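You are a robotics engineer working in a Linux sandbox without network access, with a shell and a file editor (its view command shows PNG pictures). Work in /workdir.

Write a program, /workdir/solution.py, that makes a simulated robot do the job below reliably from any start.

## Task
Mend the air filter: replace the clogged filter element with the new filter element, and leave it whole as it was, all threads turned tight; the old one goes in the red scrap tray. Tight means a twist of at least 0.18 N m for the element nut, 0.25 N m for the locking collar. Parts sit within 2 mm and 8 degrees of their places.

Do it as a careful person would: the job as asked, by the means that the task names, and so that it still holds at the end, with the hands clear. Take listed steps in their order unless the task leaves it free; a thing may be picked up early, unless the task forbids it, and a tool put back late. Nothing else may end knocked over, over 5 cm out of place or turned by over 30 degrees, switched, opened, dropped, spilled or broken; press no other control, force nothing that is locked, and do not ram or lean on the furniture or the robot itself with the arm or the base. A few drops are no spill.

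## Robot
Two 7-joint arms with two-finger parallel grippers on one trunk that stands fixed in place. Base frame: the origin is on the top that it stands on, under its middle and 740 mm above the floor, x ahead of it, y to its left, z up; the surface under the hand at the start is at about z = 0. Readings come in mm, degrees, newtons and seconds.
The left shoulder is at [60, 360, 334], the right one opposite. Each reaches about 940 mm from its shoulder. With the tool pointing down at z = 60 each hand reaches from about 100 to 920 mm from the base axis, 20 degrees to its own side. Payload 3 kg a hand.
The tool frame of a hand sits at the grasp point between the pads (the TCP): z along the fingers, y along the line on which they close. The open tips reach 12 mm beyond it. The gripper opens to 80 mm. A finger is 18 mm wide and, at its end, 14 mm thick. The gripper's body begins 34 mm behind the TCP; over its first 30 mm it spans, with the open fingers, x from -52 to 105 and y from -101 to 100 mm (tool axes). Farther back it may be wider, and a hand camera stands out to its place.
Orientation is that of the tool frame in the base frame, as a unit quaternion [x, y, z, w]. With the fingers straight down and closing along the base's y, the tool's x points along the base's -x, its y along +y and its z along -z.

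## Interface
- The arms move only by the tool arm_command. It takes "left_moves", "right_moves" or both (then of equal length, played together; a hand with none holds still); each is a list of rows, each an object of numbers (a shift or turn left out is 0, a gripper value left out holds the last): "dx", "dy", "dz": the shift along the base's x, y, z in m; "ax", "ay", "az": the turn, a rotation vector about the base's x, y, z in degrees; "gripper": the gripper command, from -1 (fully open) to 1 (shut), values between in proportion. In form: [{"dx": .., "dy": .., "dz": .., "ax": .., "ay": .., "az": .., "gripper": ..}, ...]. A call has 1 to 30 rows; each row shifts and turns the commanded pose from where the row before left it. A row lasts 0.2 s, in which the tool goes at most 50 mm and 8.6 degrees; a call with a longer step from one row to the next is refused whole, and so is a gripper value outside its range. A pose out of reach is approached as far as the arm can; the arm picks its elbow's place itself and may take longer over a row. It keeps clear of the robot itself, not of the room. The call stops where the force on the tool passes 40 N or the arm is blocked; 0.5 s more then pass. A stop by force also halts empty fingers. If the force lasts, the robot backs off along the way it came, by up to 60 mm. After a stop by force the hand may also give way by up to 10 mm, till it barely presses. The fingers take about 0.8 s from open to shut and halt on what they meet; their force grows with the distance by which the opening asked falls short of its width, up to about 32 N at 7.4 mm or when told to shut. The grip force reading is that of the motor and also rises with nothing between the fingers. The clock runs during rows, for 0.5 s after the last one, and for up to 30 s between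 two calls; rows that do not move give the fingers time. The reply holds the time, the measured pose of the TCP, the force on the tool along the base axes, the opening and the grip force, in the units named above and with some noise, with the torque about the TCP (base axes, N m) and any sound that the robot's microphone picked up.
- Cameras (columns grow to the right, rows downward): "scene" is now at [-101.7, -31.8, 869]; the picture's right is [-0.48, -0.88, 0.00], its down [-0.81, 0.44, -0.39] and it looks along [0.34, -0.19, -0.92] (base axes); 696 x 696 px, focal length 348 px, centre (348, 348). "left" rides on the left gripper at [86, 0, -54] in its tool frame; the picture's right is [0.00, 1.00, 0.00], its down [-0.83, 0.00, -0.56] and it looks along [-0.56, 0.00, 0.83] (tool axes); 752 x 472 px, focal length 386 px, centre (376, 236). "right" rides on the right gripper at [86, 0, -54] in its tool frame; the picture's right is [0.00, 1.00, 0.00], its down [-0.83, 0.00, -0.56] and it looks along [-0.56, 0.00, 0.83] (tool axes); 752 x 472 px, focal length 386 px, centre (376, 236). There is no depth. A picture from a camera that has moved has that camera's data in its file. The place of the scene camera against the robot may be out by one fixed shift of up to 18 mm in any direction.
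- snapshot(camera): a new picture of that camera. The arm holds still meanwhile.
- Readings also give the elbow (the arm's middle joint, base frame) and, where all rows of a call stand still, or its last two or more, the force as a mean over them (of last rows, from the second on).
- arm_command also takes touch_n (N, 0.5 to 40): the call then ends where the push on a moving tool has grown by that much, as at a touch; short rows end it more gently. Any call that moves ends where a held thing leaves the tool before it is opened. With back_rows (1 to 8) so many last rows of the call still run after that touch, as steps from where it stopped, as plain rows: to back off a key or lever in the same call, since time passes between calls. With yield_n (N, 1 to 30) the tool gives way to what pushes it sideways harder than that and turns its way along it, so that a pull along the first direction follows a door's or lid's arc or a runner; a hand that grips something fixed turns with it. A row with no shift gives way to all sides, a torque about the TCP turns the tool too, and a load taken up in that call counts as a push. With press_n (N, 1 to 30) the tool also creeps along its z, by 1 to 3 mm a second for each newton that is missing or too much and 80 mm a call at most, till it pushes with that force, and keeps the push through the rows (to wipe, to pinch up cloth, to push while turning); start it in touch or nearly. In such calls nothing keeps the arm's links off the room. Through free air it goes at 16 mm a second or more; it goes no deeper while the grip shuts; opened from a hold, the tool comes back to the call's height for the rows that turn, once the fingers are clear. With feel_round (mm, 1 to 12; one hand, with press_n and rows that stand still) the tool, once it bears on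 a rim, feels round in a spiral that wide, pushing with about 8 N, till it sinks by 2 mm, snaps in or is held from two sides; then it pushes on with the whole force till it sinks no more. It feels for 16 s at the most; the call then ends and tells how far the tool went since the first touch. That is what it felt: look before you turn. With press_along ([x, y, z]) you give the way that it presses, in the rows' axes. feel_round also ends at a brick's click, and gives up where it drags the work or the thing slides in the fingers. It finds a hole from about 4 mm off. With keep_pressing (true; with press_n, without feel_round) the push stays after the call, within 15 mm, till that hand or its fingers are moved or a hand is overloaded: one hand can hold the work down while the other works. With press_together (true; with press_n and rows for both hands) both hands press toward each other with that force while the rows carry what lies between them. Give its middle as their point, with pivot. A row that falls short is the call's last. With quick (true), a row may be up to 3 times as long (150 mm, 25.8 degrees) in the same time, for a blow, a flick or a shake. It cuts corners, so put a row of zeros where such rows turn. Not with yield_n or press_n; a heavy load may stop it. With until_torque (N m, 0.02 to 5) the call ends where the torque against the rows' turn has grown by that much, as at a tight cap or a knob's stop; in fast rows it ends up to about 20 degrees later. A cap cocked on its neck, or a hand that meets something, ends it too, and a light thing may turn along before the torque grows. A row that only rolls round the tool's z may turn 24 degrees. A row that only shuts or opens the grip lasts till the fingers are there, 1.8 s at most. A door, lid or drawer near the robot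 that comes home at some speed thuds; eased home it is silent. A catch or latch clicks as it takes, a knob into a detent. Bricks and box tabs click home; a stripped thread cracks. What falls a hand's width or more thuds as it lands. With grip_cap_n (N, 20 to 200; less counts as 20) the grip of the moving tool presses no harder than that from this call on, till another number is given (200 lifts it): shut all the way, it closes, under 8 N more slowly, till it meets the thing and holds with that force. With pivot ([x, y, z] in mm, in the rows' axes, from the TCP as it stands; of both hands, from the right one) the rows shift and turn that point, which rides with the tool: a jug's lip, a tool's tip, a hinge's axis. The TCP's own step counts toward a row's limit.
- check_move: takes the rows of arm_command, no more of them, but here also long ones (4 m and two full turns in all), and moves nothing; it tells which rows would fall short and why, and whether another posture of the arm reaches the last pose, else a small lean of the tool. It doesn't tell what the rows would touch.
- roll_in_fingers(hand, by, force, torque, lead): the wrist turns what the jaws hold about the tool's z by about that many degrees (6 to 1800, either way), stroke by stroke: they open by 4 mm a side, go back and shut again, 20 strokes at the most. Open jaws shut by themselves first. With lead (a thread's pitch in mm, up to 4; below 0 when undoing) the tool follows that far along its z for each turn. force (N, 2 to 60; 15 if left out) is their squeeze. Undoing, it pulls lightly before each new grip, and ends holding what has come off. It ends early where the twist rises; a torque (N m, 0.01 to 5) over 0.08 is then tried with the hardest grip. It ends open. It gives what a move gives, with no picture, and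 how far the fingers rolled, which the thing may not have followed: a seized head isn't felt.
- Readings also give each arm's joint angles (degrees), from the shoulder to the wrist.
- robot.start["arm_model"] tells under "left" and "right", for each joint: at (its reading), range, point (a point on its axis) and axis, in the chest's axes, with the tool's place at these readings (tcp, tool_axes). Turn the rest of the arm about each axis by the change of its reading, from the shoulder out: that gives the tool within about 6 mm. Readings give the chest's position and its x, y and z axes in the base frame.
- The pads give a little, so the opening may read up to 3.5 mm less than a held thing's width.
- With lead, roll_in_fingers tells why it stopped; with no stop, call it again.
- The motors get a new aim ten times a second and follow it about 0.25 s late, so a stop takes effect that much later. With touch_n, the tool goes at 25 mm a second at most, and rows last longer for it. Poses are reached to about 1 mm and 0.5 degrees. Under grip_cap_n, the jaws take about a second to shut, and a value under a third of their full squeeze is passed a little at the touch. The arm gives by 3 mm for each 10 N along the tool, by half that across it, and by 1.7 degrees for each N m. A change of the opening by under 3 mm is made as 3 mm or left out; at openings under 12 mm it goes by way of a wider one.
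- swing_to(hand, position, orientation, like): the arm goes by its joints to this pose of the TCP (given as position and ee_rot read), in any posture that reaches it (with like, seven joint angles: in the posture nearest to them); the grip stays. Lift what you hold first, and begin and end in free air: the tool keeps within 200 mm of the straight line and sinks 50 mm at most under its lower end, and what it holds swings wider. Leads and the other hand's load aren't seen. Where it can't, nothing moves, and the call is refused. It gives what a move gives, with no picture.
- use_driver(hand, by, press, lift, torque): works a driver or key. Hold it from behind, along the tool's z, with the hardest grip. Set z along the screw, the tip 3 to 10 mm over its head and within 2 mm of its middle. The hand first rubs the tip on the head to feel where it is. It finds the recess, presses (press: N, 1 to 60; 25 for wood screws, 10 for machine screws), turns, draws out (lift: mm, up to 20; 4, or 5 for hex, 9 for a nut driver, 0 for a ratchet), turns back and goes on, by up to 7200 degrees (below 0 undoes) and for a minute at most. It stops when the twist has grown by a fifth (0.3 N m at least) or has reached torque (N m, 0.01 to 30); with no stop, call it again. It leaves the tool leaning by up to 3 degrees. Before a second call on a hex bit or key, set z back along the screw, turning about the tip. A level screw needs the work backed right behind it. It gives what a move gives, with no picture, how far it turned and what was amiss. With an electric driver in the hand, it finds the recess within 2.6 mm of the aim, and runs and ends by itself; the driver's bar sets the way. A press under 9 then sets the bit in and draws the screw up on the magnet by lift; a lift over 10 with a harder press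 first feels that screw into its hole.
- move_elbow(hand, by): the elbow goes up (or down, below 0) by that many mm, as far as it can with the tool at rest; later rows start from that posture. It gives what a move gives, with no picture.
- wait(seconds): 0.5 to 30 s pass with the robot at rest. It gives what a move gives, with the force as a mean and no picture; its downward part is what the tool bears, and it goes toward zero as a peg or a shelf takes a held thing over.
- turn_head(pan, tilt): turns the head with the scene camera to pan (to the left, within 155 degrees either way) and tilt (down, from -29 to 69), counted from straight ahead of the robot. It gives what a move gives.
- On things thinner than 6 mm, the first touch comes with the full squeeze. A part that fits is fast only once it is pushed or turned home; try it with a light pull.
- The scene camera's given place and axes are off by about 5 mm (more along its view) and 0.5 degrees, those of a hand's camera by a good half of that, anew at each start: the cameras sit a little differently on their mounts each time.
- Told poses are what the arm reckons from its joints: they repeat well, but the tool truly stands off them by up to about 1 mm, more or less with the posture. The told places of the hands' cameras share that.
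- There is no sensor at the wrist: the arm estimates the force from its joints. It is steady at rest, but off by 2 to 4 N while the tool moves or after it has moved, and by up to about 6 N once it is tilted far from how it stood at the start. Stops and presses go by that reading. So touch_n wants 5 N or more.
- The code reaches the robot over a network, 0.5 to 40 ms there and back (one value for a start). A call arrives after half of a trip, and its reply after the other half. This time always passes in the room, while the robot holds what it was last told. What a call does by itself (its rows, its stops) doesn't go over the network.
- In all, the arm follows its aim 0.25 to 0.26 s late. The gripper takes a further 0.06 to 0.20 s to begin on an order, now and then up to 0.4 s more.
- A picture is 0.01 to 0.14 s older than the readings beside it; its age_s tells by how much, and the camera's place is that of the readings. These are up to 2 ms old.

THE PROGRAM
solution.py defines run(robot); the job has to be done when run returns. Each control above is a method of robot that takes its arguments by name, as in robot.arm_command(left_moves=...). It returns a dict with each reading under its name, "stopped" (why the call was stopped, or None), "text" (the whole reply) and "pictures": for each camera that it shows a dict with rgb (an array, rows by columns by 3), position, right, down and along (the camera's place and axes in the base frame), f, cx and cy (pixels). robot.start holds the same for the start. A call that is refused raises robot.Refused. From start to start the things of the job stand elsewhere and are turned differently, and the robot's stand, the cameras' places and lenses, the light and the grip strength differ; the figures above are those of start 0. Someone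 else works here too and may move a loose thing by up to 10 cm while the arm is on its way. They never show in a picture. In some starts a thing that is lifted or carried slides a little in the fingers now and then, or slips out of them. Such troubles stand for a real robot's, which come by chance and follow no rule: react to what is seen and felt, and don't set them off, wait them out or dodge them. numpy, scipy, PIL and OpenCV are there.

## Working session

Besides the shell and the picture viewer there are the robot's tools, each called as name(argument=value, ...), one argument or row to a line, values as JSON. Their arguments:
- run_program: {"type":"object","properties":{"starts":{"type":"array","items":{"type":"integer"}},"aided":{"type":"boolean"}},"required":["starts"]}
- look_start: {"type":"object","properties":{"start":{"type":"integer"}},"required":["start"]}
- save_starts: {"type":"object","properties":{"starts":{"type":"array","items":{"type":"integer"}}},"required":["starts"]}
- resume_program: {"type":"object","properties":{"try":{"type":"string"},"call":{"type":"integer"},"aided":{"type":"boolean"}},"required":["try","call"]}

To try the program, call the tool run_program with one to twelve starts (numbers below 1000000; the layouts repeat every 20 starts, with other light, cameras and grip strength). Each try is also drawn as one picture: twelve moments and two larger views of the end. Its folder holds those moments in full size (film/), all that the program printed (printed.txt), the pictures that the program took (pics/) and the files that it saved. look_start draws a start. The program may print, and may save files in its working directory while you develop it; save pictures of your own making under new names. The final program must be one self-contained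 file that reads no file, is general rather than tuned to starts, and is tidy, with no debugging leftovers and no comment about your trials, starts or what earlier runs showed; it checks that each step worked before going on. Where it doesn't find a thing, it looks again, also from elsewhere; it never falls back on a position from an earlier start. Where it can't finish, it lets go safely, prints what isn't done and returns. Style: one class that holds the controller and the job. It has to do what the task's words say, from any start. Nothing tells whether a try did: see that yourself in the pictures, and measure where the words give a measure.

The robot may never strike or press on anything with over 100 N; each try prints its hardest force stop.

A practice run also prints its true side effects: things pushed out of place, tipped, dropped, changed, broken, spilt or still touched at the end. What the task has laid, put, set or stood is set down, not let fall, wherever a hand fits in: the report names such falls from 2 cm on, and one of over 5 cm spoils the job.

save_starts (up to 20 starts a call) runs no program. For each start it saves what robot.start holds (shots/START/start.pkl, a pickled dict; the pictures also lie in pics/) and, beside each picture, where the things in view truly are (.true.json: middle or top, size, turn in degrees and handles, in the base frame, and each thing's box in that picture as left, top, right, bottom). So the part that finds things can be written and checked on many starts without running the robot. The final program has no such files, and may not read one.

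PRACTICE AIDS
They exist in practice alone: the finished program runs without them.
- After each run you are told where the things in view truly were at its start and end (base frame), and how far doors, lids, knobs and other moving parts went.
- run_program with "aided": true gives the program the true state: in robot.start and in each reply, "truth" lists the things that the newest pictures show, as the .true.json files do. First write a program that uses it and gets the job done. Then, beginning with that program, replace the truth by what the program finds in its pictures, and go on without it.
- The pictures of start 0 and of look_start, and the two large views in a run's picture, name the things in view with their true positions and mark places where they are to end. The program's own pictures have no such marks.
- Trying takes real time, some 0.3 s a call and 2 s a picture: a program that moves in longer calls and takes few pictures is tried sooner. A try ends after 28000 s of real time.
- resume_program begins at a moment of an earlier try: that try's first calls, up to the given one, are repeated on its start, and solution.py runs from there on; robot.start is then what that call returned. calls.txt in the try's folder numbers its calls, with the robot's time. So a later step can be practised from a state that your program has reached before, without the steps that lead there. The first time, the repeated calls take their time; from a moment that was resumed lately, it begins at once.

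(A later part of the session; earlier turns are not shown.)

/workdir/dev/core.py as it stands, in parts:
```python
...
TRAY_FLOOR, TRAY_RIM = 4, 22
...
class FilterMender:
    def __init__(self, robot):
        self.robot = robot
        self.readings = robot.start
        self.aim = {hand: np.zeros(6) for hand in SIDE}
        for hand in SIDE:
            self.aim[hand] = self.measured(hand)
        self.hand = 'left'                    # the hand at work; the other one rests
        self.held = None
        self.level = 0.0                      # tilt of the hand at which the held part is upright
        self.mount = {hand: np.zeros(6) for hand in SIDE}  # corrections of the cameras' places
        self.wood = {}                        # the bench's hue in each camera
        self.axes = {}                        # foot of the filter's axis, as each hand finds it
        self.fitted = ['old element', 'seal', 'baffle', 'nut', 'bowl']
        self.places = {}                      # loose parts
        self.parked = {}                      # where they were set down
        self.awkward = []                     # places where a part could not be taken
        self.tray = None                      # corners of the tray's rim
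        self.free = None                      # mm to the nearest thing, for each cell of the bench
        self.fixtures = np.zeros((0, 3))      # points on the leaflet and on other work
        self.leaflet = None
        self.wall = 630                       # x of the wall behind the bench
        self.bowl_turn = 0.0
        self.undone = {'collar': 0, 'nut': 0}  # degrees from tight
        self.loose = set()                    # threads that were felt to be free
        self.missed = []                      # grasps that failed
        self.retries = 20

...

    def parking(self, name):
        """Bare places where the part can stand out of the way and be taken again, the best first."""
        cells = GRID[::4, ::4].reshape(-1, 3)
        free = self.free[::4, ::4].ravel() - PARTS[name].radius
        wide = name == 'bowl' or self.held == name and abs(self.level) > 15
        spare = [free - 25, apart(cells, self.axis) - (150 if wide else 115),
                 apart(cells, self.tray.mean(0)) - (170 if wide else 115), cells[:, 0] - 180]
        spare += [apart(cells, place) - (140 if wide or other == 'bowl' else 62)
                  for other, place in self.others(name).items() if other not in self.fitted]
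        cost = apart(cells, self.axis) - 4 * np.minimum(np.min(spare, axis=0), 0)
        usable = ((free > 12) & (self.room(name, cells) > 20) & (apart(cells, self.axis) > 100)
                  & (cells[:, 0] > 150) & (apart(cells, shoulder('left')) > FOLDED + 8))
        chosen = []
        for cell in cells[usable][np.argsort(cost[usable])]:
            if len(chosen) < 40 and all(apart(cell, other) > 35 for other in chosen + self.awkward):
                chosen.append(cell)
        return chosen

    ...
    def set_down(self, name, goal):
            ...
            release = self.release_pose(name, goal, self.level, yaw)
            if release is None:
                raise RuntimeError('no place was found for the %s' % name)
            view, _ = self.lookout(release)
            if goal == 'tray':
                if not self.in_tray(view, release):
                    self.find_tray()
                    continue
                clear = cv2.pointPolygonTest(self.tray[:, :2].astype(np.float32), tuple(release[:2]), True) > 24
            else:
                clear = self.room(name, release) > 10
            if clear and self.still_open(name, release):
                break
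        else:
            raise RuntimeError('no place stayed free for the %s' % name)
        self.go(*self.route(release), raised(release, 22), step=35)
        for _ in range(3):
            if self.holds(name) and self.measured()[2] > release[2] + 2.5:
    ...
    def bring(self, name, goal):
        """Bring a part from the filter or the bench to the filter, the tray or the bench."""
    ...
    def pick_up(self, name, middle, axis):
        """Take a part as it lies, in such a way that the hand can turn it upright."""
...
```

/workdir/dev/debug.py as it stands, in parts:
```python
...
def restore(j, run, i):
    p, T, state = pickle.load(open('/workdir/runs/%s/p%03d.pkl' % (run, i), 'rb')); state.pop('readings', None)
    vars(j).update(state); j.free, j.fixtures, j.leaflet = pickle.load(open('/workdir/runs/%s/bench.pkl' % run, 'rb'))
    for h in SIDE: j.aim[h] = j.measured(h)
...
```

```bash
cd /workdir && sed -n 900,1320p dev/core.py
```

```text
            try:
                if failed:
                    self.empty_hand()
                    remedy()
                return work()
            except (RuntimeError, self.robot.Refused) as mishap:
                if not self.retries:
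                    raise
                print('Trying again: %s.' % mishap)
                self.retries -= 1
                failed = True

    def bring(self, name, goal):
        """Bring a part from the filter or the bench to the filter, the tray or the bench."""
        def work():
            if goal == ('filter' if name in self.fitted else 'bench'):
                return
            if name == 'bowl' and name in self.fitted and 'collar' not in self.loose:
                self.turn_collar(self.undo)
            self.take(name, self.approach(name, goal))
            if goal == 'filter':
                self.fit(name)
                return
            self.set_down(name, goal)
            view, seen = self.look()
            if name not in seen or goal == 'tray' and not self.in_tray(view, self.places[name]):
                raise RuntimeError('the %s is not where it was set down' % name)

        def remedy():
            if name in self.fitted:
                self.use('left')
                self.grip(80)
                if self.seated(self.lookout(pose(raised(self.axis, 215), self.middle_yaw(self.axis)))[0], name):
                    return
                self.fitted.remove(name)
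            self.recover(name)
        self.persist(work, remedy)

    def empty_hand(self):
        """Set down whatever is still held, and rise."""
        name = self.held
        self.call('wait', seconds=1.0)
        if name and self.holds(name) and name not in self.fitted:
            self.come_clear()
            self.set_down(name, 'bench')
        else:
            self.held = None
            self.grip(min(80, max(50, self.readings[self.hand + '_grip_width'] + 15)))
        self.come_clear()

    # ------------------------------------------------------------------ parts that went astray

    def search(self, name):
        """Find a part on the stud or on the bench; gives the middle and the axis of its mark."""
        self.come_clear()
        self.use('left')
        self.grip(80)
        decoys = []
        for view in self.sweep(self.places.get(name, self.axis)):
            guesses = [(middle, None) for middle in self.spot_on_stud(view, name)]
            guesses += [(raised(place, np.mean(PARTS[name].mark[1:])), None)
                        for place, _ in self.spot(view, name, 0.15)]
            if name == 'bowl':
                guesses.extend(self.spot_toppled(view))
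            for guess, axis in guesses:
                if all(np.linalg.norm(guess - decoy) > 20 for decoy in decoys):
                    found = self.inspect(name, guess)
                    if found and (name != 'bowl' or (found[0][2] > 50) == (axis is None)):
                        return found if axis is None else (found[0] + 2.5 * axis, axis)
                    decoys.append(guess)
        raise RuntimeError('the %s was not found' % name)

    def inspect(self, name, guess):
        """See what is there from all sides; gives its middle and axis if it has the part's shape."""
        points, views = self.obstacles(name), []
        for side in self.middle_yaw(guess) + np.array([135, 45, -45, -135]):
            goals = [self.viewpoint(raised(guess, height) - min(0.8 * height, 180) * heading(yaw), yaw, 0)
                     for yaw in (side, side - 35, side + 35) for height in (115, 210, 320)]
            for goal in goals:
                if self.clearance(goal, 80, points) > 20 and self.reachable(*self.route(goal), goal):
                    self.go(*self.route(goal), goal)
                    views.append(self.snapshot())
                    break
        return self.fit_cylinder(name, guess, views)

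    @staticmethod
    def fit_cylinder(name, guess, views):
        """Lay the part's mark between the planes that graze its colour in these pictures."""
        radius, bottom, top = PARTS[name].mark
        ways, normals, offsets = heading(np.arange(0, 360, 15))[:, :2], [], []
        for view in views:
            pixel, scale = project(view, guess), view.focal / np.linalg.norm(guess - view.eye)
            mask = cv2.morphologyEx(view.charts[PARTS[name].colour], cv2.MORPH_CLOSE, disc(2)) > 0.4
            near = [blob for blob in blobs(mask) if cv2.pointPolygonTest(blob, pixel, True) > -12 * scale
                    and 8 < cv2.minEnclosingCircle(blob)[1] / scale + 4 < 45]
            if near:
                reach = ((max(near, key=cv2.contourArea)[:, 0] - view.centre) @ ways.T).max(0) + 0.3
                planes = np.c_[ways, -reach / view.focal] @ view.axes
                normals.append(planes / np.linalg.norm(planes, axis=1, keepdims=True))
                offsets.append(normals[-1] @ view.eye)
        if len(normals) < 2:
            return None
        normals, offsets = np.vstack(normals), np.concatenate(offsets)
        leans, azimuths = (angles.ravel() for angles in np.mgrid[0:91:5, 0:360:5])
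        axes = heading(azimuths) * np.sin(np.radians(leans))[:, None] + UP * np.cos(np.radians(leans))[:, None]
        cosines = np.abs(axes @ normals.T)
        targets = offsets - cosines * (top - bottom) / 2 - radius * np.sqrt(1 - np.minimum(cosines, 1) ** 2)
        weights = np.ones_like(targets)
        for _ in range(8):
            middles = np.linalg.solve(np.einsum('an,ni,nj->aij', weights, normals, normals),
                                      ((weights * targets) @ normals)[..., None])[..., 0]
            weights = 1 / (1 + (middles @ normals.T - targets) ** 2)
        best = weights.mean(1).argmax()
        if weights[best].mean() < 0.55 or middles[best][2] < -2:
            return None
        return middles[best], UP if leans[best] < 20 or name == 'bowl' else axes[best]

    def upside_down(self, name, place):
        """A nut on its head has its knurled rim lower than one that stands upright."""
        return name == 'nut' and place[2] < -2.5

    def grasps(self, name, middle, axis):
        """Ways to take a part as it lies: their rank, the pose, and the tilt that turns the part most upright."""
        part = PARTS[name]
        _, bottom, top = part.mark
        floor = middle[2] - (top - bottom) / 2 * abs(axis[2]) - part.width / 2 * np.hypot(*axis[:2])
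        point = middle + min(part.grip - (bottom + top) / 2, (top - bottom) / 2 + 1.5) * axis
        yaws = np.degrees(np.arctan2(axis[1], axis[0])) + np.arange(-450, 451, 15)
        yaws = [yaw for yaw in yaws if abs(yaw - self.middle_yaw(point)) < 155]
        for tilt in (-20, -10, 0, 15, 30, 45):
            tips = 12 * np.cos(np.radians(tilt)) + 9 * abs(np.sin(np.radians(tilt)))
            for rank, grasp in self.postures(name, at_height(point, max(point[2], floor + tips + 1.5)), tilt, yaws):
                lean = np.degrees(np.arctan2(axis @ heading(grasp[3]), axis[2]))
                askew = np.degrees(np.arcsin(abs(axis @ heading(grasp[3] + 90))))
                level = np.clip(tilt - lean, -66 if name == 'bowl' else -25, 50)
                left = abs(tilt - lean - level)
                if askew < 35 and left < 80:
                    yield min(rank, 12) - (left + askew) / 2 - max(abs(tilt), abs(level)) / 10, grasp, level

    def pick_up(self, name, middle, axis):
        """Take a part as it lies, in such a way that the hand can turn it upright."""
        ends = (axis, -axis) if axis[2] < 0.3 and name != 'bowl' else (axis,)
        for hand in SIDE:
            self.use(hand)
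            options = [option for end in ends for option in self.grasps(name, middle, end)]
            for rank, grasp, level in sorted(options, key=lambda option: -option[0]):
                if self.first_reachable([(rank, grasp)]) is not None:
                    self.missed.append(grasp)
                    self.grip(PARTS[name].width + 22)
                    self.go(*self.route(grasp))
                    self.settle(raised(grasp, 30))
                    self.take(name, grasp)
                    self.level = level
                    return True
        return False

    def turn_over(self, name):
        """Pass the held part to the other hand, which takes it from its far side."""
        def way(gap):
            side = SIDE[self.hand]
            return [pose([400, 20 + 110 * side, 400], 55 * side), pose([390, 20 + 100 * side, 360], 80 * side, 45),
                    np.array([390, 20 + 70 * side, 350, 90 * side, 45, 90]),
                    np.array([390, 20 + gap * side, 350, 90 * side, 45, 90])]
        part, giver, taker = PARTS[name], self.hand, OTHER[self.hand]
        out = []
        try:
            for self.hand, gap in ((giver, 0), (taker, 2 * part.grip - part.height + 20)):
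                if self.hand == taker:
                    self.grip(part.width + 22)
                self.go(self.route(self.aim[self.hand])[0], way(gap)[0])
                out.append(self.hand)
                self.go(*way(gap)[1:])
                self.settle(way(gap)[-1])
            self.move(way(2 * part.grip - part.height)[-1], step=4, touch_n=8)
            self.grip(0, grip_cap_n=part.squeeze)
            if not self.holds(name):
                self.grip(part.width + 22)
                raise RuntimeError('the other hand did not get the %s' % name)
            self.hand = giver
            self.grip(part.width + 22)
            giver, taker = taker, giver
        finally:
            for self.hand in sorted(out, key=giver.__eq__):
                self.go(*way(0)[2::-1], step=30)
            self.use(giver)

    def recover(self, name):
        """Find a part that went astray and stand it, the right way up, on a bare place."""
        part = PARTS[name]
        for _ in range(6):
            middle, axis = self.search(name)
            place = raised(middle, -np.mean(part.mark[1:]))
            if apart(place, self.axis) < 4 and -3 < place[2] - part.seat < (9 if name == 'nut' else 5):
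                self.fitted.append(name)
                self.places.pop(name, None)
                return
            self.places[name] = at_height(place, 0)
            stands = axis[2] == 1 and place[2] < 12
            parked = stands and (name == 'bowl' or apart(place, self.parked.get(name, self.axis)) < 18)
            if parked and not self.upside_down(name, place):
                return
            if not self.pick_up(name, middle, axis):
                if apart(self.places.get('bowl', self.axis), place) > 150 or 'bowl' in self.fitted:
                    raise RuntimeError('no hand gets at the %s' % name)
                self.awkward.append(self.places['bowl'])
                self.take('bowl', self.approach('bowl', 'bench'))
                self.set_down('bowl', 'bench')
                continue
            if parked:
                self.turn_over(name)
            self.set_down(name, 'bench')
        raise RuntimeError('the %s does not stay upright' % name)

    # ------------------------------------------------------------------ threads

    def nut_arc(self):
        """The yaws between which the hand swings at the nut."""
        middle = self.middle_yaw(self.axis)
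        return middle - NUT_SWING / 2, middle + NUT_SWING / 2

    def astride(self, name, yaw, undone):
        """The hand on the nut or the collar, when that is so many degrees from tight."""
        thread = THREADS[name]
        z = thread.grip + np.clip(undone, 0, thread.length) / 360 * thread.pitch
        return self.beside(yaw, z, 3) if name == 'collar' else pose(raised(self.axis, z), yaw)

    def wind_back(self, name, yaw):
        """Open the fingers and bring the hand round to this yaw."""
        undone = self.undone[name]
        self.grip(THREADS[name].width + 14)
        self.go(*[self.astride(name, step, undone) for step in np.linspace(self.aim[self.hand][3], yaw, 3)[1:]])
        if name == 'collar':
            self.raise_elbow()
        self.settle(self.astride(name, yaw, undone))

    def take_hold(self, name, yaw):
        self.wind_back(name, yaw)
        if abs(self.grip(0, grip_cap_n=200) - THREADS[name].width) > 4:
            raise RuntimeError('the fingers did not close on the %s' % name)

    def stroke(self, name, start, end, **options):
        """Take a new hold and turn; gives the angle, and whether the hand went the whole way."""
        self.take_hold(name, start)
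        arrived = self.move(*[self.astride(name, yaw, self.undone[name] + yaw - start)
                              for yaw in np.linspace(start, end, 3)[1:]], **options)
        angle = self.measured()[3] - start
        self.undone[name] += angle
        return abs(angle), arrived

    def comes_up(self):
        """Try the held part with a light, lasting pull; if it comes, the hand stays up."""
        before = self.measured()[2]
        goal = at_height(self.aim[self.hand], before + 3.5)
        rows = self.rows([goal], 1, 1)
        self.command(rows + [{}] * 4)
        if self.measured()[2] > before + 2:
            self.aim[self.hand] = goal
            return True
        self.command([{'dz': -row['dz']} for row in rows])
        return False

    def undo(self, name, low, high):
        """Turn till it is free of its thread; it is then still held."""
        length = THREADS[name].length
        limit = self.undone[name] + 2 * length
        while self.undone[name] < limit:
            if not self.stroke(name, low, high)[1]:
                raise RuntimeError('the %s does not turn' % name)
            here = self.aim[self.hand]
            if self.undone[name] > length - 30 and self.comes_up():
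                if name == 'collar':
                    self.go(raised(here, 1), step=1)
                self.undone[name] = length
                self.loose.add(name)
                return
        raise RuntimeError('the %s does not come off' % name)

    def start_nut(self):
        """Turn the held nut onto the stud, giving way as the thread centres it, and feel that it has caught."""
        start = self.aim[self.hand]
        self.move(start - [0, 0, 1.5, NUT_SWING, 0, 0], yield_n=8)
        self.aim[self.hand] = self.measured()
        if not self.holds('nut') or self.comes_up():
            raise RuntimeError('the nut did not take its thread')
        self.undone['nut'] = THREADS['nut'].length + self.measured()[3] - start[3]

    def twists(self, name, yaws):
        """Turn from yaw to yaw, and give the twist that is read at rest at each."""
        for yaw in yaws:
            self.go(self.astride(name, yaw, self.undone[name]))
            yield self.readings[self.hand + '_torque'][2]

    def snug(self, name, low, high):
        """Turn on slowly till it is firm, or the fingers have slid over a facet; tells whether it is tight."""
        thread = THREADS[name]
        yaws = np.arange(high - 3, max(low, high - 54) - 1, -3)
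        self.wind_back(name, high)
        idle = np.mean(list(self.twists(name, yaws[:10])))
        self.take_hold(name, high)
        last, peak = idle, 0.0
        for twist in self.twists(name, yaws):
            last, peak = twist, max(peak, (last + twist) / 2 - idle)
            if peak > thread.firm:
                break
        self.undone[name] += self.measured()[3] - high
        return peak > 1.3 * thread.tight

    def tighten(self, name, low, high):
        """Turn till three strokes in a row have ended at the twist, and a last firm turn bears that out."""
        thread, stops = THREADS[name], 0
        limit = self.undone[name] - thread.length - 900
        while self.undone[name] > limit and (stops < 3 or self.undone[name] < 400):
            if stops >= 3 and self.snug(name, low, high):
                self.undone[name] = 0
                return
            near = self.undone[name] < high - low + 100
            angle, arrived = self.stroke(name, high, low, turn=3.9 if near else 8.2, until_torque=thread.stop)
            stops = 0 if arrived else stops + 1 if angle < 40 else 1
        self.undone[name] = thread.length
        raise RuntimeError('the %s did not run down and come tight' % name)

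    def tighten_nut(self):
        low, high = self.nut_arc()
        self.go(self.astride('nut', low, self.undone['nut']), step=8)
        try:
            self.tighten('nut', low, high)
        finally:
            self.grip(45)
            self.go(raised(self.aim[self.hand], 30), step=15)

    def beside(self, yaw, z, gap):
        """The level hand astride the filter."""
        return pose(raised(self.axis, z) + gap * heading(yaw), yaw, COLLAR_TILT)

    def way_in(self, yaw):
        """From over the filter down to the collar, tilting the hand level on the way."""
        return [pose(raised(self.axis, 290)), self.beside(50 * SIDE[self.hand], 240, 10),
                self.beside(yaw, 200, 10), self.beside(yaw, THREADS['collar'].grip + 2, 8)]

    def collar_arc(self):
        """Choose the hand for the collar, and the yaws between which it has room to swing."""
        def widest(yaws):
            runs = np.split(np.sort(yaws), np.flatnonzero(np.diff(np.sort(yaws)) > 5) + 1)
            return max(runs, key=len)
        for hand, least_room, least_swing in (('left', 10, 30), ('left', 4, 20), ('right', 10, 25), ('left', 0, 15),
                                              ('right', -3, 20), ('left', -8, 10), ('right', -8, 10)):
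            working, self.hand, side = self.hand, hand, SIDE[hand]
            points = self.obstacles(housing=False)
            yaws = widest([yaw for yaw in side * np.arange(25, 111, 5)
                           if self.clearance(self.astride('collar', yaw, 0), 80, points) > least_room])
            self.hand = working
            if 5 * (len(yaws) - 1) < least_swing:
                continue
            self.use(hand)
            self.go(*self.route(pose(raised(self.axis, 290))))
            yaws = widest([yaw for yaw in yaws if self.reachable(*self.way_in(yaw + 4 * side))])
            if 5 * (len(yaws) - 1) >= least_swing:
                return yaws[0], yaws[-1]
        raise RuntimeError('no hand has room at the collar')

    def turn_collar(self, work):
        """Take a level hand to the collar, do the work there, and take it out again."""
        self.grip(80)
        self.lookout(pose(raised(self.axis, 300), self.aim[self.hand][3]))
        low, high = self.collar_arc()
        if self.hand not in self.axes:
            self.calibrate(self.axis)
        way = self.way_in(5 * round((low + high) / 10))
        self.grip(80)
        self.go(*self.route(way[0]), *way[1:3])
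        try:
            self.go(way[3], step=20)
            self.raise_elbow()
            work('collar', low, high)
        finally:
            self.grip(80)
            self.go(self.astride('collar', way[3][3], 360))
            self.raise_elbow()
            self.go(at_height(way[3], 90), *way[2::-1], step=30)

    # ------------------------------------------------------------------ the job

    def fasten(self, name):
        """Put on the nut or the bowl and turn its thread tight; if that fails, seat it anew."""
        def work():
            self.bring(name, 'filter')
            if name == 'nut':
                self.tighten_nut()
            else:
                self.turn_collar(self.tighten)
        self.persist(work, lambda: self.bring(name, 'bench'))

    def mend(self):
        steps = [('look over the bench', self.persist, (self.survey,))]
        steps += [('take off the ' + name, self.bring, (name, 'bench'))
                  for name in ('bowl', 'nut', 'baffle', 'seal')]
        steps += [('put the old element in the tray', self.bring, ('old element', 'tray'))]
        steps += [('fit the ' + name, self.bring, (name, 'filter')) for name in ('new element', 'seal', 'baffle')]
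        steps += [('fit and tighten the nut', self.fasten, ('nut',)),
                  ('fit the bowl and tighten the collar', self.fasten, ('bowl',))]
        for index, (_, step, arguments) in enumerate(steps):
            try:
                step(*arguments)
            except Exception as mishap:
                print('Stopped: %s. Not done: %s.' % (mishap, ', '.join(s[0] for s in steps[index:])))
                try:
                    self.empty_hand()
                except Exception as mishap:
                    print('The hand is not clear: %s.' % mishap)
                return
        print('The filter is mended.')


def run(robot):
    FilterMender(robot).mend()
```

```bash
cd /workdir && cat dev/ed.py && cat dev/mk.sh && python3 - <<'E'
s=open('dev/core.py').read()
def rep(a,b):
    global s
    assert s.count(a)==1,(a,s.count(a))
    s=s.replace(a,b)
rep("""        self.places = {}                      # loose parts
""","""        self.scrapped = []                    # parts in the tray
        self.places = {}                      # loose parts
""")
rep("""    def parking(self, name):
""","""    def within_tray(self, point):
        \"\"\"How far the point lies inside the tray's rim.\"\"\"
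        return cv2.pointPolygonTest(self.tray[:, :2].astype(np.float32), tuple(point[:2]), True)

    def parking(self, name):
""")
rep("""                clear = cv2.pointPolygonTest(self.tray[:, :2].astype(np.float32), tuple(release[:2]), True) > 24
""","""                clear = self.within_tray(release) > 24
""")
rep("""            if goal == ('filter' if name in self.fitted else 'bench'):
""","""            if goal == ('filter' if name in self.fitted else 'tray' if name in self.scrapped else 'bench'):
""")
rep("""            if not self.pick_up(name, middle, axis):
""","""            if not self.pick_up(name, middle, axis):
                if name == 'old element' and self.within_tray(middle) > 8 and middle[2] < TRAY_RIM:
                    self.scrapped.append(name)
                    return
""")
open('dev/core.py','w').write(s)
E
cat dev/debug.py | head -120; cat dev/x6.py; sed -n 505,520p runs/066_start143/calls.txt | cut -c1-200; ls runs/066_start143 | head -60
```

```text
import re
class Ed:
    def __init__(s,f='/workdir/dev/core.py'): s.f=f; s.s=open(f).read()
    def rep(s,a,b):
        assert s.s.count(a)==1,(s.s.count(a),a); s.s=s.s.replace(a,b)
    def method(s,name,text):
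        """replace a whole method (text may hold several, or be empty)"""
        m=re.search(r'^(    @\w+\n)?    def %s\(.*?(?=^    def |^    @|^    # -----|^\n\ndef |\Z)'%name,s.s,re.S|re.M); assert m,name
        tail='' if s.s[m.end():].startswith('\n\ndef') else '\n'
        s.s=s.s[:m.start()]+(text.strip('\n')+'\n'+tail if text else '')+s.s[m.end():]
    def save(s): open(s.f,'w').write(s.s)
#!/bin/sh
cd /workdir; cat dev/core.py dev/debug.py $1 > solution.py; python -m py_compile solution.py


# ======================================================================== development only
import pickle, time, traceback, functools
np.set_printoptions(precision=1, suppress=True, linewidth=220)
TRUE = {'bowl': 'clear filter bowl', 'nut': 'element nut', 'baffle': 'baffle disc', 'seal': 'element seal',
        'old element': 'clogged filter element', 'new element': 'new filter element'}
SHORT = {v: k for k, v in TRUE.items()}; SHORT.update({'locking collar': 'collar', 'slotted guard': 'guard', 'red scrap tray': 'tray', 'filter leaflet': 'leaflet', 'swirl ring': 'swirl'})
LOG = open('log.txt', 'w', buffering=1)
class Spy:
    def __init__(s, robot):
        s._r = robot; s.start = robot.start; s.Refused = robot.Refused; s.n = 0; s.t = 0; s.pics = 0; s.T = {}; s.job = None; s.tz = []; s.off = None; s.now = {}
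        s.note(robot.start)
    def log(s, *a): print('%4d %6.1f' % (s.n, s.t), *a, file=LOG)
    def note(s, rep):
        j = s.job
        s.now = {SHORT[t['name']]: t for t in rep.get('truth', []) if t['name'] in SHORT}
        for n, t in s.now.items():
            o = s.T.get(n); s.T[n] = t
            mine = j and (j.held or getattr(j, 'busy', None) or ('nut' if 'nut' in j.fitted and 'bowl' not in j.fitted else None))
            if o and j and not (n == mine or (mine == 'bowl' and n in ('collar', 'guard')) or n == 'collar' and j.aim[j.hand][5] > 60):
                d = np.array(t['centre']) - o['centre']
                if (np.abs(d).max() > 3 or abs(t['tilt'] - o['tilt']) > 5) and n not in ('collar', 'guard'): s.log('   !! MOVED', n, o['centre'], '->', t['centre'], 'tilt', t['tilt'], 'yaw', o['yaw'], t['yaw'])
        if j and j.held and j.held in s.now and 'left_position' in rep:
            t = s.now[j.held]; R = Rotation.from_quat(rep[j.hand + '_ee_rot'])
            off = np.r_[R.inv().apply(np.array(t['centre']) - rep[j.hand + '_position']), t['tilt']]
            if s.off is None or np.abs(off - s.off)[:3].max() > 1.7 or abs(off - s.off)[3] > 2.5:
                s.log('   held' if s.off is None else '   !! SLID', j.held, off, 'tcp', np.array(rep[j.hand + '_position']), 'w', rep[j.hand + '_grip_width']); s.off = off
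        if j and not j.held: s.off = None
    def __getattr__(s, name):
        f = getattr(s._r, name)
        def g(**k):
            s.n += 1
            rep = f(**k); s.t = rep.get('time', s.t)
            if name == 'check_move': return rep
            s.note(rep); j = s.job; h = j.hand
            if name == 'snapshot':
                p = dict(rep['pictures'][k['camera']]); cv2.imwrite('p%03d.png' % s.pics, p.pop('rgb')[..., ::-1])
                state = {k: v for k, v in vars(j).items() if k not in ('robot', 'readings', 'free', 'fixtures', 'leaflet')}
                state['readings'] = {k: v for k, v in j.readings.items() if k not in ('pictures', 'truth', 'arm_model')}
                pickle.dump((p, s.now, state), open('p%03d.pkl' % s.pics, 'wb')); s.pics += 1
                return rep
            s.tz.append(rep[h + '_torque'][2])
            extra = [x for x in rep['text'].split('\n') if not x.startswith(('stops so', 'time', 'left_', 'right_', 'left joints', 'right joints', 'chest', 'head', 'stopped', 'hardest press')) and not (name == 'move_elbow' and 'out of reach' in x)]
            if rep['stopped'] or extra or name not in ('arm_command', 'move_elbow'):
                s.log('     ', name if name != 'arm_command' else '', {a: b for a, b in k.items() if 'moves' not in a and a != 'hand'}, 'p', np.array(rep[h + '_position']), 'F', rep[h + '_ft_force'], 'Tz', rep[h + '_torque'][2], 'w', rep[h + '_grip_width'],
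                      (rep['stopped'] or '').replace('the force on the tool ', '')[:140].split('; the comm')[0], *[e[:160] for e in extra], *([s.now.get('nut', {}).get(k) for k in ('centre', 'yaw')] if 'roll' in name else []))
            return rep
        return g
def traced(name):
    f = getattr(FilterMender, name)
    @functools.wraps(f)
    def g(self, *a, **k):
        s = self.robot
        if name == 'take': self.busy = a[0]
        if name in ('bring', 'search', 'turn_collar', 'empty_hand', 'take', 'survey', 'turn_over'): s.log('>>', name, *[x for x in a if isinstance(x, (str, np.ndarray))], self.hand)
        if name == 'snug': s.tw = []; y0 = s.T.get(a[0], {}).get('yaw')
        try: r = f(self, *a, **k)
        except RuntimeError as e:
            if not getattr(e, 'told', 0): s.log('   !! FAIL in', name, ':', e); e.told = 1
            raise
        finally:
            if name == 'bring': self.busy = None
        if name == 'look':
            out = []
            for n in r[1]:
                t = s.now.get(n); est = self.tray.mean(0) if n == 'tray' else self.places[n]
                out.append('%s %s' % (n, (est[:2] - t['centre'][:2]) if t else est[:2]))
            s.log('   look p%03d' % (s.pics - 1), self.aim[self.hand], '; '.join(out))
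        elif name == 'calibrate': s.log('   calibrate', self.hand, self.axes[self.hand], np.round(self.mount[self.hand], 2).tolist(), 'true', s.T.get('collar', {}).get('centre'))
        elif name == 'map_bench':
            pickle.dump((self.free, self.fixtures, self.leaflet), open('bench.pkl', 'wb'))
            L = self.leaflet; t = s.T.get('leaflet')
            s.log('   leaflet', None if L is None else (L[0], L[L[:, 2] == 0][-1]), t and (t['centre'], t['yaw']), 'fixtures', len(self.fixtures), 'wall', self.wall)
        elif name in ('collar_arc', 'plan'): s.log('  ', name, self.hand, r)
        elif name in ('inspect',):
            t = s.T.get(a[0], {}); s.log('   inspect', a[0], a[1], 'p%03d' % (s.pics - 1), r and (r[0], np.round(r[1], 2).tolist()), 'true', t.get('centre'), t.get('tilt'))
        elif name == 'snug': s.log('   snug', a[0], r, 'yaw', y0, '->', s.T.get(a[0], {}).get('yaw'), 'undone %.0f' % self.undone[a[0]], 'idle %.2f' % np.mean(s.tw[0]), 'felt', np.round(np.array(s.tw[1]) - np.mean(s.tw[0]), 2).tolist(), 'grip', self.readings[self.hand + '_grasp_force'])
        elif name == 'pick_up': s.log('   pick_up', r, 'level', self.level)
        elif name == 'stroke':
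            t = s.now.get(a[0], {})
            if not r[1] or a[0] == 'nut' or s.n % 7 == 0: s.log('   stroke', a[0], np.round(r[0]), r[1], 'undone %.0f' % self.undone[a[0]], 'F', self.readings[self.hand + '_ft_force'], 'yaw', t.get('yaw'), 'z', t.get('centre', [0] * 3)[2], 'elbow', np.round(self.readings[self.hand + '_elbow']))
        elif name in ('bring', 'turn_collar'):
            s.log('   done', {n: (t['centre'], t['yaw'], t['tilt']) for n, t in s.T.items() if n == (a[0] if name == 'bring' else 'collar')})
        return r
    setattr(FilterMender, name, g)
for _n in TRACE if 'TRACE' in globals() else ('bring', 'search', 'turn_collar', 'empty_hand', 'take', 'survey', 'look', 'calibrate', 'map_bench', 'collar_arc', 'plan', 'stroke', 'fit', 'set_down', 'approach', 'inspect', 'pick_up', 'turn_over', 'recover', 'snug'):
    if hasattr(FilterMender, _n): traced(_n)
_twists = FilterMender.twists
def _logged(self, name, yaws):
    self.robot.tw.append([])
    for t in _twists(self, name, yaws): self.robot.tw[-1].append(t); yield t
FilterMender.twists = _logged
def restore(j, run, i):
    p, T, state = pickle.load(open('/workdir/runs/%s/p%03d.pkl' % (run, i), 'rb')); state.pop('readings', None)
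    vars(j).update(state); j.free, j.fixtures, j.leaflet = pickle.load(open('/workdir/runs/%s/bench.pkl' % run, 'rb'))
    for h in SIDE: j.aim[h] = j.measured(h)
def run(robot):
    s = Spy(robot); t0 = time.process_time()
    job = s.job = FilterMender(s)
    try: (experiment if 'experiment' in globals() else FilterMender.mend)(job)
    except Exception: s.log(traceback.format_exc()); print(traceback.format_exc()[-300:])
    s.log('END cpu %.0f' % (time.process_time() - t0), {n: (t['centre'], t['yaw'], t['tilt']) for n, t in s.T.items()})
# practice only: let go of held parts at random, to exercise the recovery
_plain = Spy.__getattr__
def _dropping(s, name):
    g = _plain(s, name)
    if name != 'arm_command': return g
    def h(**k):
        j = s.job; key = j.hand + '_moves'; rows = k[key]
        if 'rng' not in vars(s): s.rng = np.random.default_rng(int(abs(s.start['left_position'][0] * 10 + s.start['right_position'][1] * 1000))); s.drops = 0
        far = sum(np.linalg.norm([r.get(a, 0) for a in ('dx', 'dy', 'dz')]) for r in rows)
        if j.held and len(k) == 1 and far > 0.015 and j.aim[j.hand][5] < 60 and s.drops < 4 and s.rng.random() < DROP * (2 if far > 0.1 else 1):
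            i = int(s.rng.integers(len(rows))); rows = [dict(r) for r in rows[:i + 3]]; rows[i]['gripper'] = float(1 - (PARTS[j.held].width + 12) / 40)
            s.drops += 1; held, j.held = j.held, None; j.busy = held
            g(**{key: rows + [{}] * 2}); rep = g(**{key: [{'gripper': 1.0}]}); j.held = held
            s.log('   !! DROP', held, 'at', np.array(rep[j.hand + '_position']), 'w', rep[j.hand + '_grip_width'])
            return {**rep, 'stopped': 'the held thing left the tool'}
        return g(**k)
    return h
Spy.__getattr__ = _dropping
DROP = 0.06
505 636.0 s arm_command
506 636.8 s arm_command
507 639.3 s arm_command
508 640.4 s arm_command
509 643.6 s arm_command
510 643.6 s check_move
511 643.7 s check_move
512 645.6 s arm_command
513 646.7 s arm_command
514 648.2 s wait
515 649.6 s arm_command
516 651.7 s arm_command
517 651.8 s check_move
518 652.5 s arm_command
519 652.5 s check_move
520 653.6 s arm_command
bench.pkl
calls.txt
film
film.png
log.txt
p000.pkl
p000.png
p001.pkl
p001.png
p002.pkl
p002.png
p003.pkl
p003.png
p004.pkl
p004.png
p005.pkl
p005.png
p006.pkl
p006.png
p007.pkl
p007.png
p008.pkl
p008.png
p009.pkl
p009.png
p010.pkl
p010.png
p011.pkl
p011.png
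p012.pkl
p012.png
p013.pkl
p013.png
p014.pkl
p014.png
p015.pkl
p015.png
p016.pkl
p016.png
p017.pkl
p017.png
p018.pkl
p018.png
p019.pkl
p019.png
p020.pkl
p020.png
p021.pkl
p021.png
p022.pkl
p022.png
p023.pkl
p023.png
p024.pkl
p024.png
p025.pkl
p025.png
p026.pkl
p026.png
p027.pkl
```

```bash
cd /workdir && awk '$1>=480 && $1<=640' runs/066_start143/log.txt | cut -c1-230 | head -50; ls /tmp/x*.py 2>/dev/null; cat /tmp/x.py 2>/dev/null | head -30
```

```text
 481  610.3    plan left [ 281.2   10.3  119.4 -177.7    0.     0. ]
 488  618.4 >> take seal [ 281.2   10.3  119.4 -177.7    0.     0. ] left
 495  625.4    look p036 [ 282.9 -195.   158.4 -143.9    0.     0. ] tray [ 4.9 -1.4]; baffle [ 1.3 -1.8]
 497  627.1    held seal [-1.  -0.3  8.5  0. ] tcp [ 275.  -200.6   34.5] w 23.4
 498  630.5        {'touch_n': 6} p [ 274.8 -200.    12.4] F [0.7, 0.9, 2.4] Tz 0.04 w 23.4 stopped in row 14 (left hand): changed by as much as was asked
 501  632.3    look p037 [ 274.8 -200.    35.  -144.3    0.3    0. ] baffle [ 1.9 -1.2]; seal [1.4 0.4]
 501  632.3    done {'seal': ([274.0, -200.0, 4.0], -56.0, 0)}
 501  632.3 >> bring old element tray left
 503  632.3    plan left [ 281.2   10.3  100.  -117.7    0.     0. ]
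 506  636.8 >> take old element [ 281.2   10.3  100.  -117.7    0.     0. ] left
 512  645.6        {} p [186.7 -89.5 174.6] F [1.8, 1.1, 1.7] Tz 0.03 w 34.5  heard: thud
 513  646.7    !! DROP old element at [186.8 -89.4 174.6] w 0.0
 513  646.7    !! FAIL in set_down : the left hand did not get through (the held thing left the tool)
 513  646.7 >> empty_hand left
 514  648.2       wait {'seconds': 1.0} p [186.8 -89.4 174.6] F [1.7, 1.3, 1.7] Tz 0.02 w 0.0 
 517  651.7 >> search old element left
 523  657.2    look p038 [231.2  10.3 310.    0.    0.    0. ] baffle [3.1 1.2]; seal [2.4 1. ]; new element [2.5 0.9]
 535  670.5    inspect old element [ 172.8 -124.1   18. ] p042 (array([ 162.9, -125.4,   16.9]), [-0.98, -0.17, 0.0]) true [162.0, -124.0, 15.0] 90
 538  682.9    pick_up False level 0.0
 538  682.9    !! FAIL in recover : no hand gets at the old element
 538  682.9 >> empty_hand right
 539  684.6       wait {'seconds': 1.0} p [ 449.4 -140.8  429.7] F [0.2, 1.4, 1.7] Tz 0.05 w 80.1 
 542  686.1 >> search old element right
 551  694.6    look p043 [162.9 -75.4 310.  -90.    0.    0. ] tray [ 2.8 -1. ]; baffle [ 3.8 -1.2]; seal [ 3.6 -1.8]; new element [ 3.  -1.3]
 563  709.4    inspect old element [ 156.9 -124.6   18. ] p047 (array([ 162.4, -125.5,   16.6]), [0.98, 0.17, 0.0]) true [162.0, -124.0, 15.0] 90
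 566  721.9    pick_up False level 0.0
 566  721.9    !! FAIL in recover : no hand gets at the old element
 566  721.9 >> empty_hand right
 567  723.6       wait {'seconds': 1.0} p [ 450.2 -139.8  429.9] F [1.1, 0.2, 0.9] Tz 0.11 w 80.1 
 570  725.1 >> search old element right
 579  733.6    look p048 [162.4 -75.5 310.  -90.    0.    0. ] tray [ 3.1 -0.9]; baffle [ 4.  -1.4]; seal [ 3.6 -1.7]; new element [ 3.1 -1.4]
 591  748.4    inspect old element [ 156.9 -124.9   18. ] p052 (array([ 161.9, -125.4,   17.1]), [0.98, 0.17, 0.0]) true [162.0, -124.0, 15.0] 90
 594  760.7    pick_up False level 0.0
 594  760.7    !! FAIL in recover : no hand gets at the old element
 594  760.7 >> empty_hand right
 595  762.5       wait {'seconds': 1.0} p [ 449.8 -140.5  429.9] F [0.6, 1.5, 2.1] Tz 0.17 w 80.1 
 598  764.0 >> search old element right
 607  772.3    look p053 [161.9 -75.4 310.  -90.    0.    0. ] tray [ 2.9 -1.3]; baffle [ 3.5 -1.4]; seal [ 3.1 -1.8]; new element [ 2.6 -1.5]
 619  787.1    inspect old element [ 156.1 -125.4   18. ] p057 (array([ 163. , -124.7,   16.7]), [-0.98, -0.17, 0.09]) true [162.0, -124.0, 15.0] 90
 622  799.3    pick_up False level 0.0
 622  799.3    !! FAIL in recover : no hand gets at the old element
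 622  799.3 >> empty_hand right
 623  801.1       wait {'seconds': 1.0} p [ 449.8 -140.4  429.7] F [0.7, 1.2, 2.3] Tz 0.04 w 80.1 
 626  802.5 >> search old element right
 635  811.0    look p058 [163.  -74.7 310.  -90.    0.    0. ] tray [ 1.  -2.1]; baffle [ 1.3 -2.6]; seal [ 0.8 -2.9]; new element [ 0.7 -2.8]
/tmp/x.py
def experiment(j):
    s = j.robot
    restore(j, '063_start1147', 15)
    j.fitted = []; j.held = 'old element'; j.level = 0.0; j.missed = []
    j.places = {k: np.array(v, float) for k, v in {'bowl': (339, 200, 0), 'nut': (341, -87, 0), 'baffle': (366, -5, 0), 'seal': (179, 24, 0), 'new element': (352, 51, 0), 'old element': (280, 60, 0)}.items()}
    j.parked = {k: j.places[k].copy() for k in ('bowl', 'nut', 'baffle', 'seal')}
    j.empty_hand(); j.recover('old element'); j.bring('old element', 'tray')
```

```bash
cd /workdir && cat > /tmp/x.py <<'E'
def experiment(j):
    restore(j, '066_start143', 38)
    j.missed = []
    first = [True]
    take = j.take
    def failing(*a):
        if first[0]:
            first[0] = False
            raise RuntimeError('injected')
        return take(*a)
    approach = j.approach
    def app(*a):
        if first[0]:
            first[0] = False
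            raise RuntimeError('injected')
        return approach(*a)
    j.approach = app
    j.bring('old element', 'tray')
    print('scrapped', j.scrapped)
    j.bring('new element', 'filter')
    print('fitted', j.fitted)
E
sh dev/mk.sh /tmp/x.py
```

```text
(no output)
```

resume_program(
  try="066_start143",
  call=516,
  aided=true,
)

```text
start 143: the program ran to its end; ended at 660 s after 10 calls; force stops 0; side effects: lf clogged was dropped, not set down; picture: runs/067_start143/film.png
truly, at the start (base frame, mm): new filter element middle [316.0, -78.0, 18.0], turned 120.0 degrees; clear filter bowl middle [280.0, 10.0, 111.0], turned -90.0 degrees; slotted guard middle [280.0, 10.0, 100.0], turned -90.0 degrees; element nut middle [280.0, 10.0, 129.0], turned -90.0 degrees; locking collar middle [280.0, 10.0, 58.0], turned -90.0 degrees; scrap top [173.0, -102.0, 4.0], turned -84.0 degrees; filter leaflet middle [478.0, 29.0, 133.0], turned -91.0 degrees; ribbed grip middle [398.0, 395.0, 54.0], turned -90.0 degrees
truly, at the end (base frame, mm): swirl ring middle [280.0, 10.0, 66.0], turned -90.0 degrees; new filter element middle [316.0, -78.0, 18.0], turned 120.0 degrees; element seal middle [274.0, -200.0, 4.0], turned -56.0 degrees; baffle disc middle [290.0, -138.0, 4.0], turned -44.0 degrees; clear filter bowl middle [323.0, 151.0, 55.0], turned -86.0 degrees; slotted guard middle [322.0, 151.0, 44.0], turned -87.0 degrees; element nut middle [178.0, 57.0, 8.0], turned 106.0 degrees; locking collar middle [322.0, 151.0, 9.0], turned -73.0 degrees; clogged filter element middle [162.0, -124.0, 15.0], turned -81.0 degrees; scrap top [173.0, -102.0, 4.0], turned -84.0 degrees; red scrap tray middle [173.0, -102.0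, 11.0], turned -84.0 degrees; filter leaflet middle [478.0, 29.0, 133.0], turned -91.0 degrees
Trying again: injected.
        ~~~~~~~~~~~~~~~~~~~^^^^^^^^^^^^^^^^^^
  File "solution.py", line 1363, in g
    pickle.dump((p, s.now, state), open('p%03d.pkl' % s.pics, 'wb')); s.pics += 1
    ~~~~~~~~~~~^^^^^^^^^^^^^^^^^^^^^^^^^^^^^^^^^^^^^^^^^^^^^^^^^^^^^
AttributeError: Can't get local object 'experiment.<locals>.app'
```

```bash
cd /workdir && cat > /tmp/x.py <<'E'
_first = [True]
_approach = FilterMender.approach
def _app(self, *a):
    if _first[0]:
        _first[0] = False
        raise RuntimeError('injected')
    return _approach(self, *a)
FilterMender.approach = _app
def experiment(j):
    restore(j, '066_start143', 38)
    j.missed = []
    j.bring('old element', 'tray')
    print('scrapped', j.scrapped)
    j.bring('new element', 'filter')
    print('fitted', j.fitted)
E
sh dev/mk.sh /tmp/x.py
```

```text
(no output)
```

resume_program(
  try="066_start143",
  call=516,
  aided=true,
)

```text
start 143: the program ran to its end; ended at 882 s after 218 calls; force stops 0; side effects: lf clogged was dropped, not set down; picture: runs/068_start143/film.png
truly, at the start (base frame, mm): new filter element middle [316.0, -78.0, 18.0], turned 120.0 degrees; clear filter bowl middle [280.0, 10.0, 111.0], turned -90.0 degrees; slotted guard middle [280.0, 10.0, 100.0], turned -90.0 degrees; element nut middle [280.0, 10.0, 129.0], turned -90.0 degrees; locking collar middle [280.0, 10.0, 58.0], turned -90.0 degrees; scrap top [173.0, -102.0, 4.0], turned -84.0 degrees; filter leaflet middle [478.0, 29.0, 133.0], turned -91.0 degrees; ribbed grip middle [398.0, 395.0, 54.0], turned -90.0 degrees
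truly, at the end (base frame, mm): swirl ring middle [280.0, 10.0, 66.0], turned -90.0 degrees; new filter element middle [280.0, 11.0, 88.0], turned 77.0 degrees; element seal middle [274.0, -200.0, 4.0], turned -56.0 degrees; baffle disc middle [290.0, -138.0, 4.0], turned -44.0 degrees; clear filter bowl middle [323.0, 151.0, 55.0], turned -86.0 degrees; slotted guard middle [322.0, 151.0, 44.0], turned -87.0 degrees; element nut middle [178.0, 57.0, 8.0], turned 106.0 degrees; locking collar middle [322.0, 151.0, 9.0], turned -73.0 degrees; clogged filter element middle [162.0, -124.0, 15.0], turned -81.0 degrees; scrap top [173.0, -102.0, 4.0], turned -84.0 degrees; filter leaflet middle [478.0, 29.0, 133.0], turned -91.0 degrees; red scrap tray middle [173.0, -102.0, 11.0], turned -84.0 degrees; exhaust ring middle [246.0, 391.0, 20.0], turned -90.0 degrees; fleece disc middle [322.0, 395.0, 30.0], turned -90.0 degrees; ribbed grip middle [398.0, 395.0, 54.0], turned -90.0 degrees
Trying again: injected.
Trying again: the old element was not found.
scrapped ['old element']
fitted ['new element']
```

```bash
cd /workdir && cut -c1-220 runs/068_start143/log.txt | head -60; cat dev/sheet.py
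```

```text
   0    0.0 >> bring old element tray left
   0    0.0 >> empty_hand left
   1  653.2       wait {'seconds': 1.0} p [186.1 -89.1 289.4] F [1.0, 1.7, 2.1] Tz -0.23 w 49.8 
   4  654.9 >> search old element left
  10  660.2    look p000 [231.2  10.3 310.    0.    0.    0. ] baffle [ 3.7 -0.1]; seal [ 3.4 -0.4]; new element [ 3.1 -0.2]
  22  673.4    inspect old element [ 173.4 -124.9   18. ] p004 None true [162.0, -124.0, 15.0] 90
  35  693.7    inspect old element [ 275.8 -197.7   18. ] p008 None true [162.0, -124.0, 15.0] 90
  38  698.8    look p009 [281.2  60.3 310.  -90.    0.    0. ] tray [3.6 3.7]; nut [4.2 0.7]; baffle [ 2.8 -0.2]; new element [2.3 0.3]
  41  701.7    look p010 [ 331.2   10.3  310.  -180.     0.     0. ] tray [ 5.7 -0.9]; nut [ 4.9 -1.9]; baffle [ 1.8 -1.5]; seal [ 1.7 -1.8]; new element [ 1.7 -1.2]
  44  706.8    look p011 [220.2  82.7 308.3   0.2  -0.2   0.3] baffle [3.  0.3]; seal [2.4 0.4]; new element [2.1 0.6]
  47  708.3    look p012 [220. -70. 310.   0.   0.   0.] nut [ 3.5 -1. ]; baffle [0.9 1.2]; seal [ 3.9 -0.6]; new element [ 3.2 -0.1]
  50  710.7    look p013 [370.  80. 310.   0.   0.   0.] new element [3.2 1.2]
  53  713.0    look p014 [370. -70. 310.   0.   0.   0.] new element [3.4 0.6]
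  56  716.0    look p015 [ 70.  80. 310.   0.   0.   0.] tray [0.7 2.5]; nut [1.4 1. ]; baffle [2.8 1.2]; seal [2.  1.4]; new element [0.8 1.5]
  59  718.3    look p016 [ 70. -70. 310.   0.   0.   0.] tray [1.  0.1]; nut [ 1.4 -0.3]; baffle [3.2 1. ]; new element [1.1 0.7]
  71  728.4    inspect old element [279.4   9.   88. ] p020 None true [162.0, -124.0, 15.0] 90
  74  735.1    look p021 [220. 230. 310.   0.   0.   0.] nut [2.5 2.5]; new element [0.8 3. ]
  77  737.8    look p022 [ 220. -220.  310.    0.    0.    0.] nut [ 2.7 -2.9]; baffle [ 0.2 -1.6]; seal [ 3.3 -0.7]; new element [ 2.2 -0.8]
  80  740.7    look p023 [370. 230. 310.   0.   0.   0.] 
  83  743.6    look p024 [ 370. -220.  310.    0.    0.    0.] new element [3.2 0.2]
  88  748.1    look p025 [ 313.3  105.   310.  -150.     0.     0. ] tray [6. 2.]; nut [ 4.8 -0.3]; baffle [4.5 4.2]; new element [ 2.2 -0.6]
 100  762.2    inspect old element [271.5   3.6 148. ] p029 None true [162.0, -124.0, 15.0] 90
 103  765.2    look p030 [ 313.3  -45.   310.  -150.     0.     0. ] tray [ 5.4 -0.5]; nut [ 5.5 -1.8]; baffle [ 1.6 -1.2]; seal [ 1.8 -1.2]; new element [ 1.7 -1.4]
 106  767.8    look p031 [ 463.3  105.   310.  -150.     0.     0. ] tray [184.1 -98.7]; nut [9.7 0.4]; new element [4.  0.3]
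 109  770.0    look p032 [ 463.3  -45.   310.  -150.     0.     0. ] tray [10.7  0.1]; nut [ 8.6 -2.1]; baffle [ 2.1 -0.6]; new element [ 3.4 -0.8]
 112  773.1    look p033 [ 163.3  105.   310.  -150.     0.     0. ] tray [1.4 0.9]; nut [ 2.1 -1. ]; baffle [ 1.8 -2.8]; new element [ 1.3 -2. ]
 115  774.8    look p034 [ 163.3  -45.   310.  -150.     0.     0. ] tray [ 1.9 -1.9]; nut [ 2.4 -2.5]; seal [ 2.1 -2.8]
 118  777.2    look p035 [ 313.3  255.   310.  -150.     0.     0. ] tray [179.2 -95.3]; nut [5.9 2.4]; new element [2.1 0. ]
 130  793.7    inspect old element [ 181.3 -101.1   18. ] p039 None true [162.0, -124.0, 15.0] 90
 153  804.2    inspect old element [ -2.5 -69.7  18. ] p042 None true [162.0, -124.0, 15.0] 90
 156  808.5    look p043 [ 313.3 -195.   310.  -150.     0.     0. ] tray [ 4.8 -1.7]; nut [ 4.8 -3.7]; baffle [ 1.8 -0.8]; seal [ 1.8 -1.4]; new element [ 1.3 -1.9]
 159  811.4    look p044 [ 463.3  255.   310.  -150.     0.     0. ] tray [185.9 -91.6]; nut [11.1  4.8]; new element [5.2 2.7]
 162  814.2    look p045 [ 463.3 -195.   310.  -150.     0.     0. ] tray [11.8 -2.1]; nut [10.8 -4.5]; baffle [ 3.4 -1.2]; new element [ 4.6 -2.2]
 166  817.1    look p046 [ 163.3 -195.   310.  -150.     0.     0. ] tray [-6.9 -3.3]
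 166  817.1    !! FAIL in search : the old element was not found
 166  817.1 >> empty_hand left
 167  818.8       wait {'seconds': 1.0} p [ 163.8 -194.1  311.5] F [1.1, -0.1, 0.1] Tz -0.05 w 79.8 
 170  820.2 >> search old element left
 176  826.1    look p047 [231.2  10.3 310.    0.    0.    0. ] nut [4.2 1.7]; baffle [3.3 0.9]; seal [2.8 0.6]; new element [2.4 0.8]
 188  839.4    inspect old element [ 172.1 -123.7   18. ] p051 (array([ 162.9, -125.1,   17.4]), [-0.98, -0.17, 0.09]) true [162.0, -124.0, 15.0] 90
 191  851.6    pick_up False level 0.0
 191  851.6    done {'old element': ([162.0, -124.0, 15.0], -81.0, 90)}
 191  851.6 >> bring new element filter right
 195  856.7    plan left [318.4 -77.2  30.  -14.4   0.    0. ]
 199  860.2    look p052 [266.4 -64.  165.6 -14.3   0.   -0.1] baffle [ 3.3 -0.3]; seal [ 3.4 -0.9]; new element [ 2.3 -0.7]
 202  862.6    look p053 [318.4 -77.2  64.  -14.4   0.    0. ] baffle [2.5 2.3]; seal [3.5 0.9]; new element [ 2.5 -0.6]
 206  865.0 >> take new element [318.5 -78.6  30.  -14.4   0.    0. ] left
 209  869.0    held new element [ 2.5 -0.5 11.8  0. ] tcp [318.6 -78.2  49.8] w 23.7
 215  880.0        {'touch_n': 7} p [281.7   9.  100.5] F [0.5, 0.9, 2.9] Tz -0.07 w 23.7 stopped in row 29 (left hand): changed by as much as was asked
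 218  882.0    done {'new element': ([280.0, 11.0, 88.0], 77.0, 0)}
 218  882.0 END cpu 6 {'new element': ([280.0, 11.0, 88.0], 77.0, 0), 'seal': ([274.0, -200.0, 4.0], -56.0, 0), 'baffle': ([290.0, -138.0, 4.0], -44.0, 0), 'old element': ([162.0, -124.0, 15.0], -81.0, 90), 'tray': ([173
import glob,cv2,numpy as np,json,re,sys
run,a,n=sys.argv[1],int(sys.argv[2]),int(sys.argv[3])
num=lambda f:int(re.findall(r'(\d+)_(?:left|right)',f)[-1])
fs=sorted(glob.glob('runs/%s/pics/*_left.png'%run)+glob.glob('runs/%s/pics/*_right.png'%run),key=num)
ims=[]
for f in [f for f in fs if num(f)>=a][:n]:
    im=cv2.resize(cv2.imread(f),(470,295)); j=json.load(open(f[:-4]+'.json'))
    cv2.putText(im,'%d %s'%(num(f),np.round(j['position']).astype(int).tolist()),(5,18),0,0.55,(0,255,255),2); ims.append(im)
while len(ims)%4: ims.append(0*ims[0])
cv2.imwrite('/tmp/m.png',np.vstack([np.hstack(ims[i:i+4]) for i in range(0,len(ims),4)]))
```

```bash
cd /workdir && cp dev/core.py dev/core_v8.py && cp dev/core.py solution.py && python3 -m py_compile solution.py && python3 -m pyflakes solution.py 2>/dev/null; awk 'length>120' solution.py | wc -l; grep -n "open(\|truth\|pickle" solution.py; md5sum solution.py
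```

```text
0
771:    def still_open(self, name, goal):
788:            if apart(self.places[name], grasp) > 12 or not self.still_open(name, grasp):
858:            if clear and self.still_open(name, release):
f13c1eecbeacada839db2a4dc1371fce  solution.py
```

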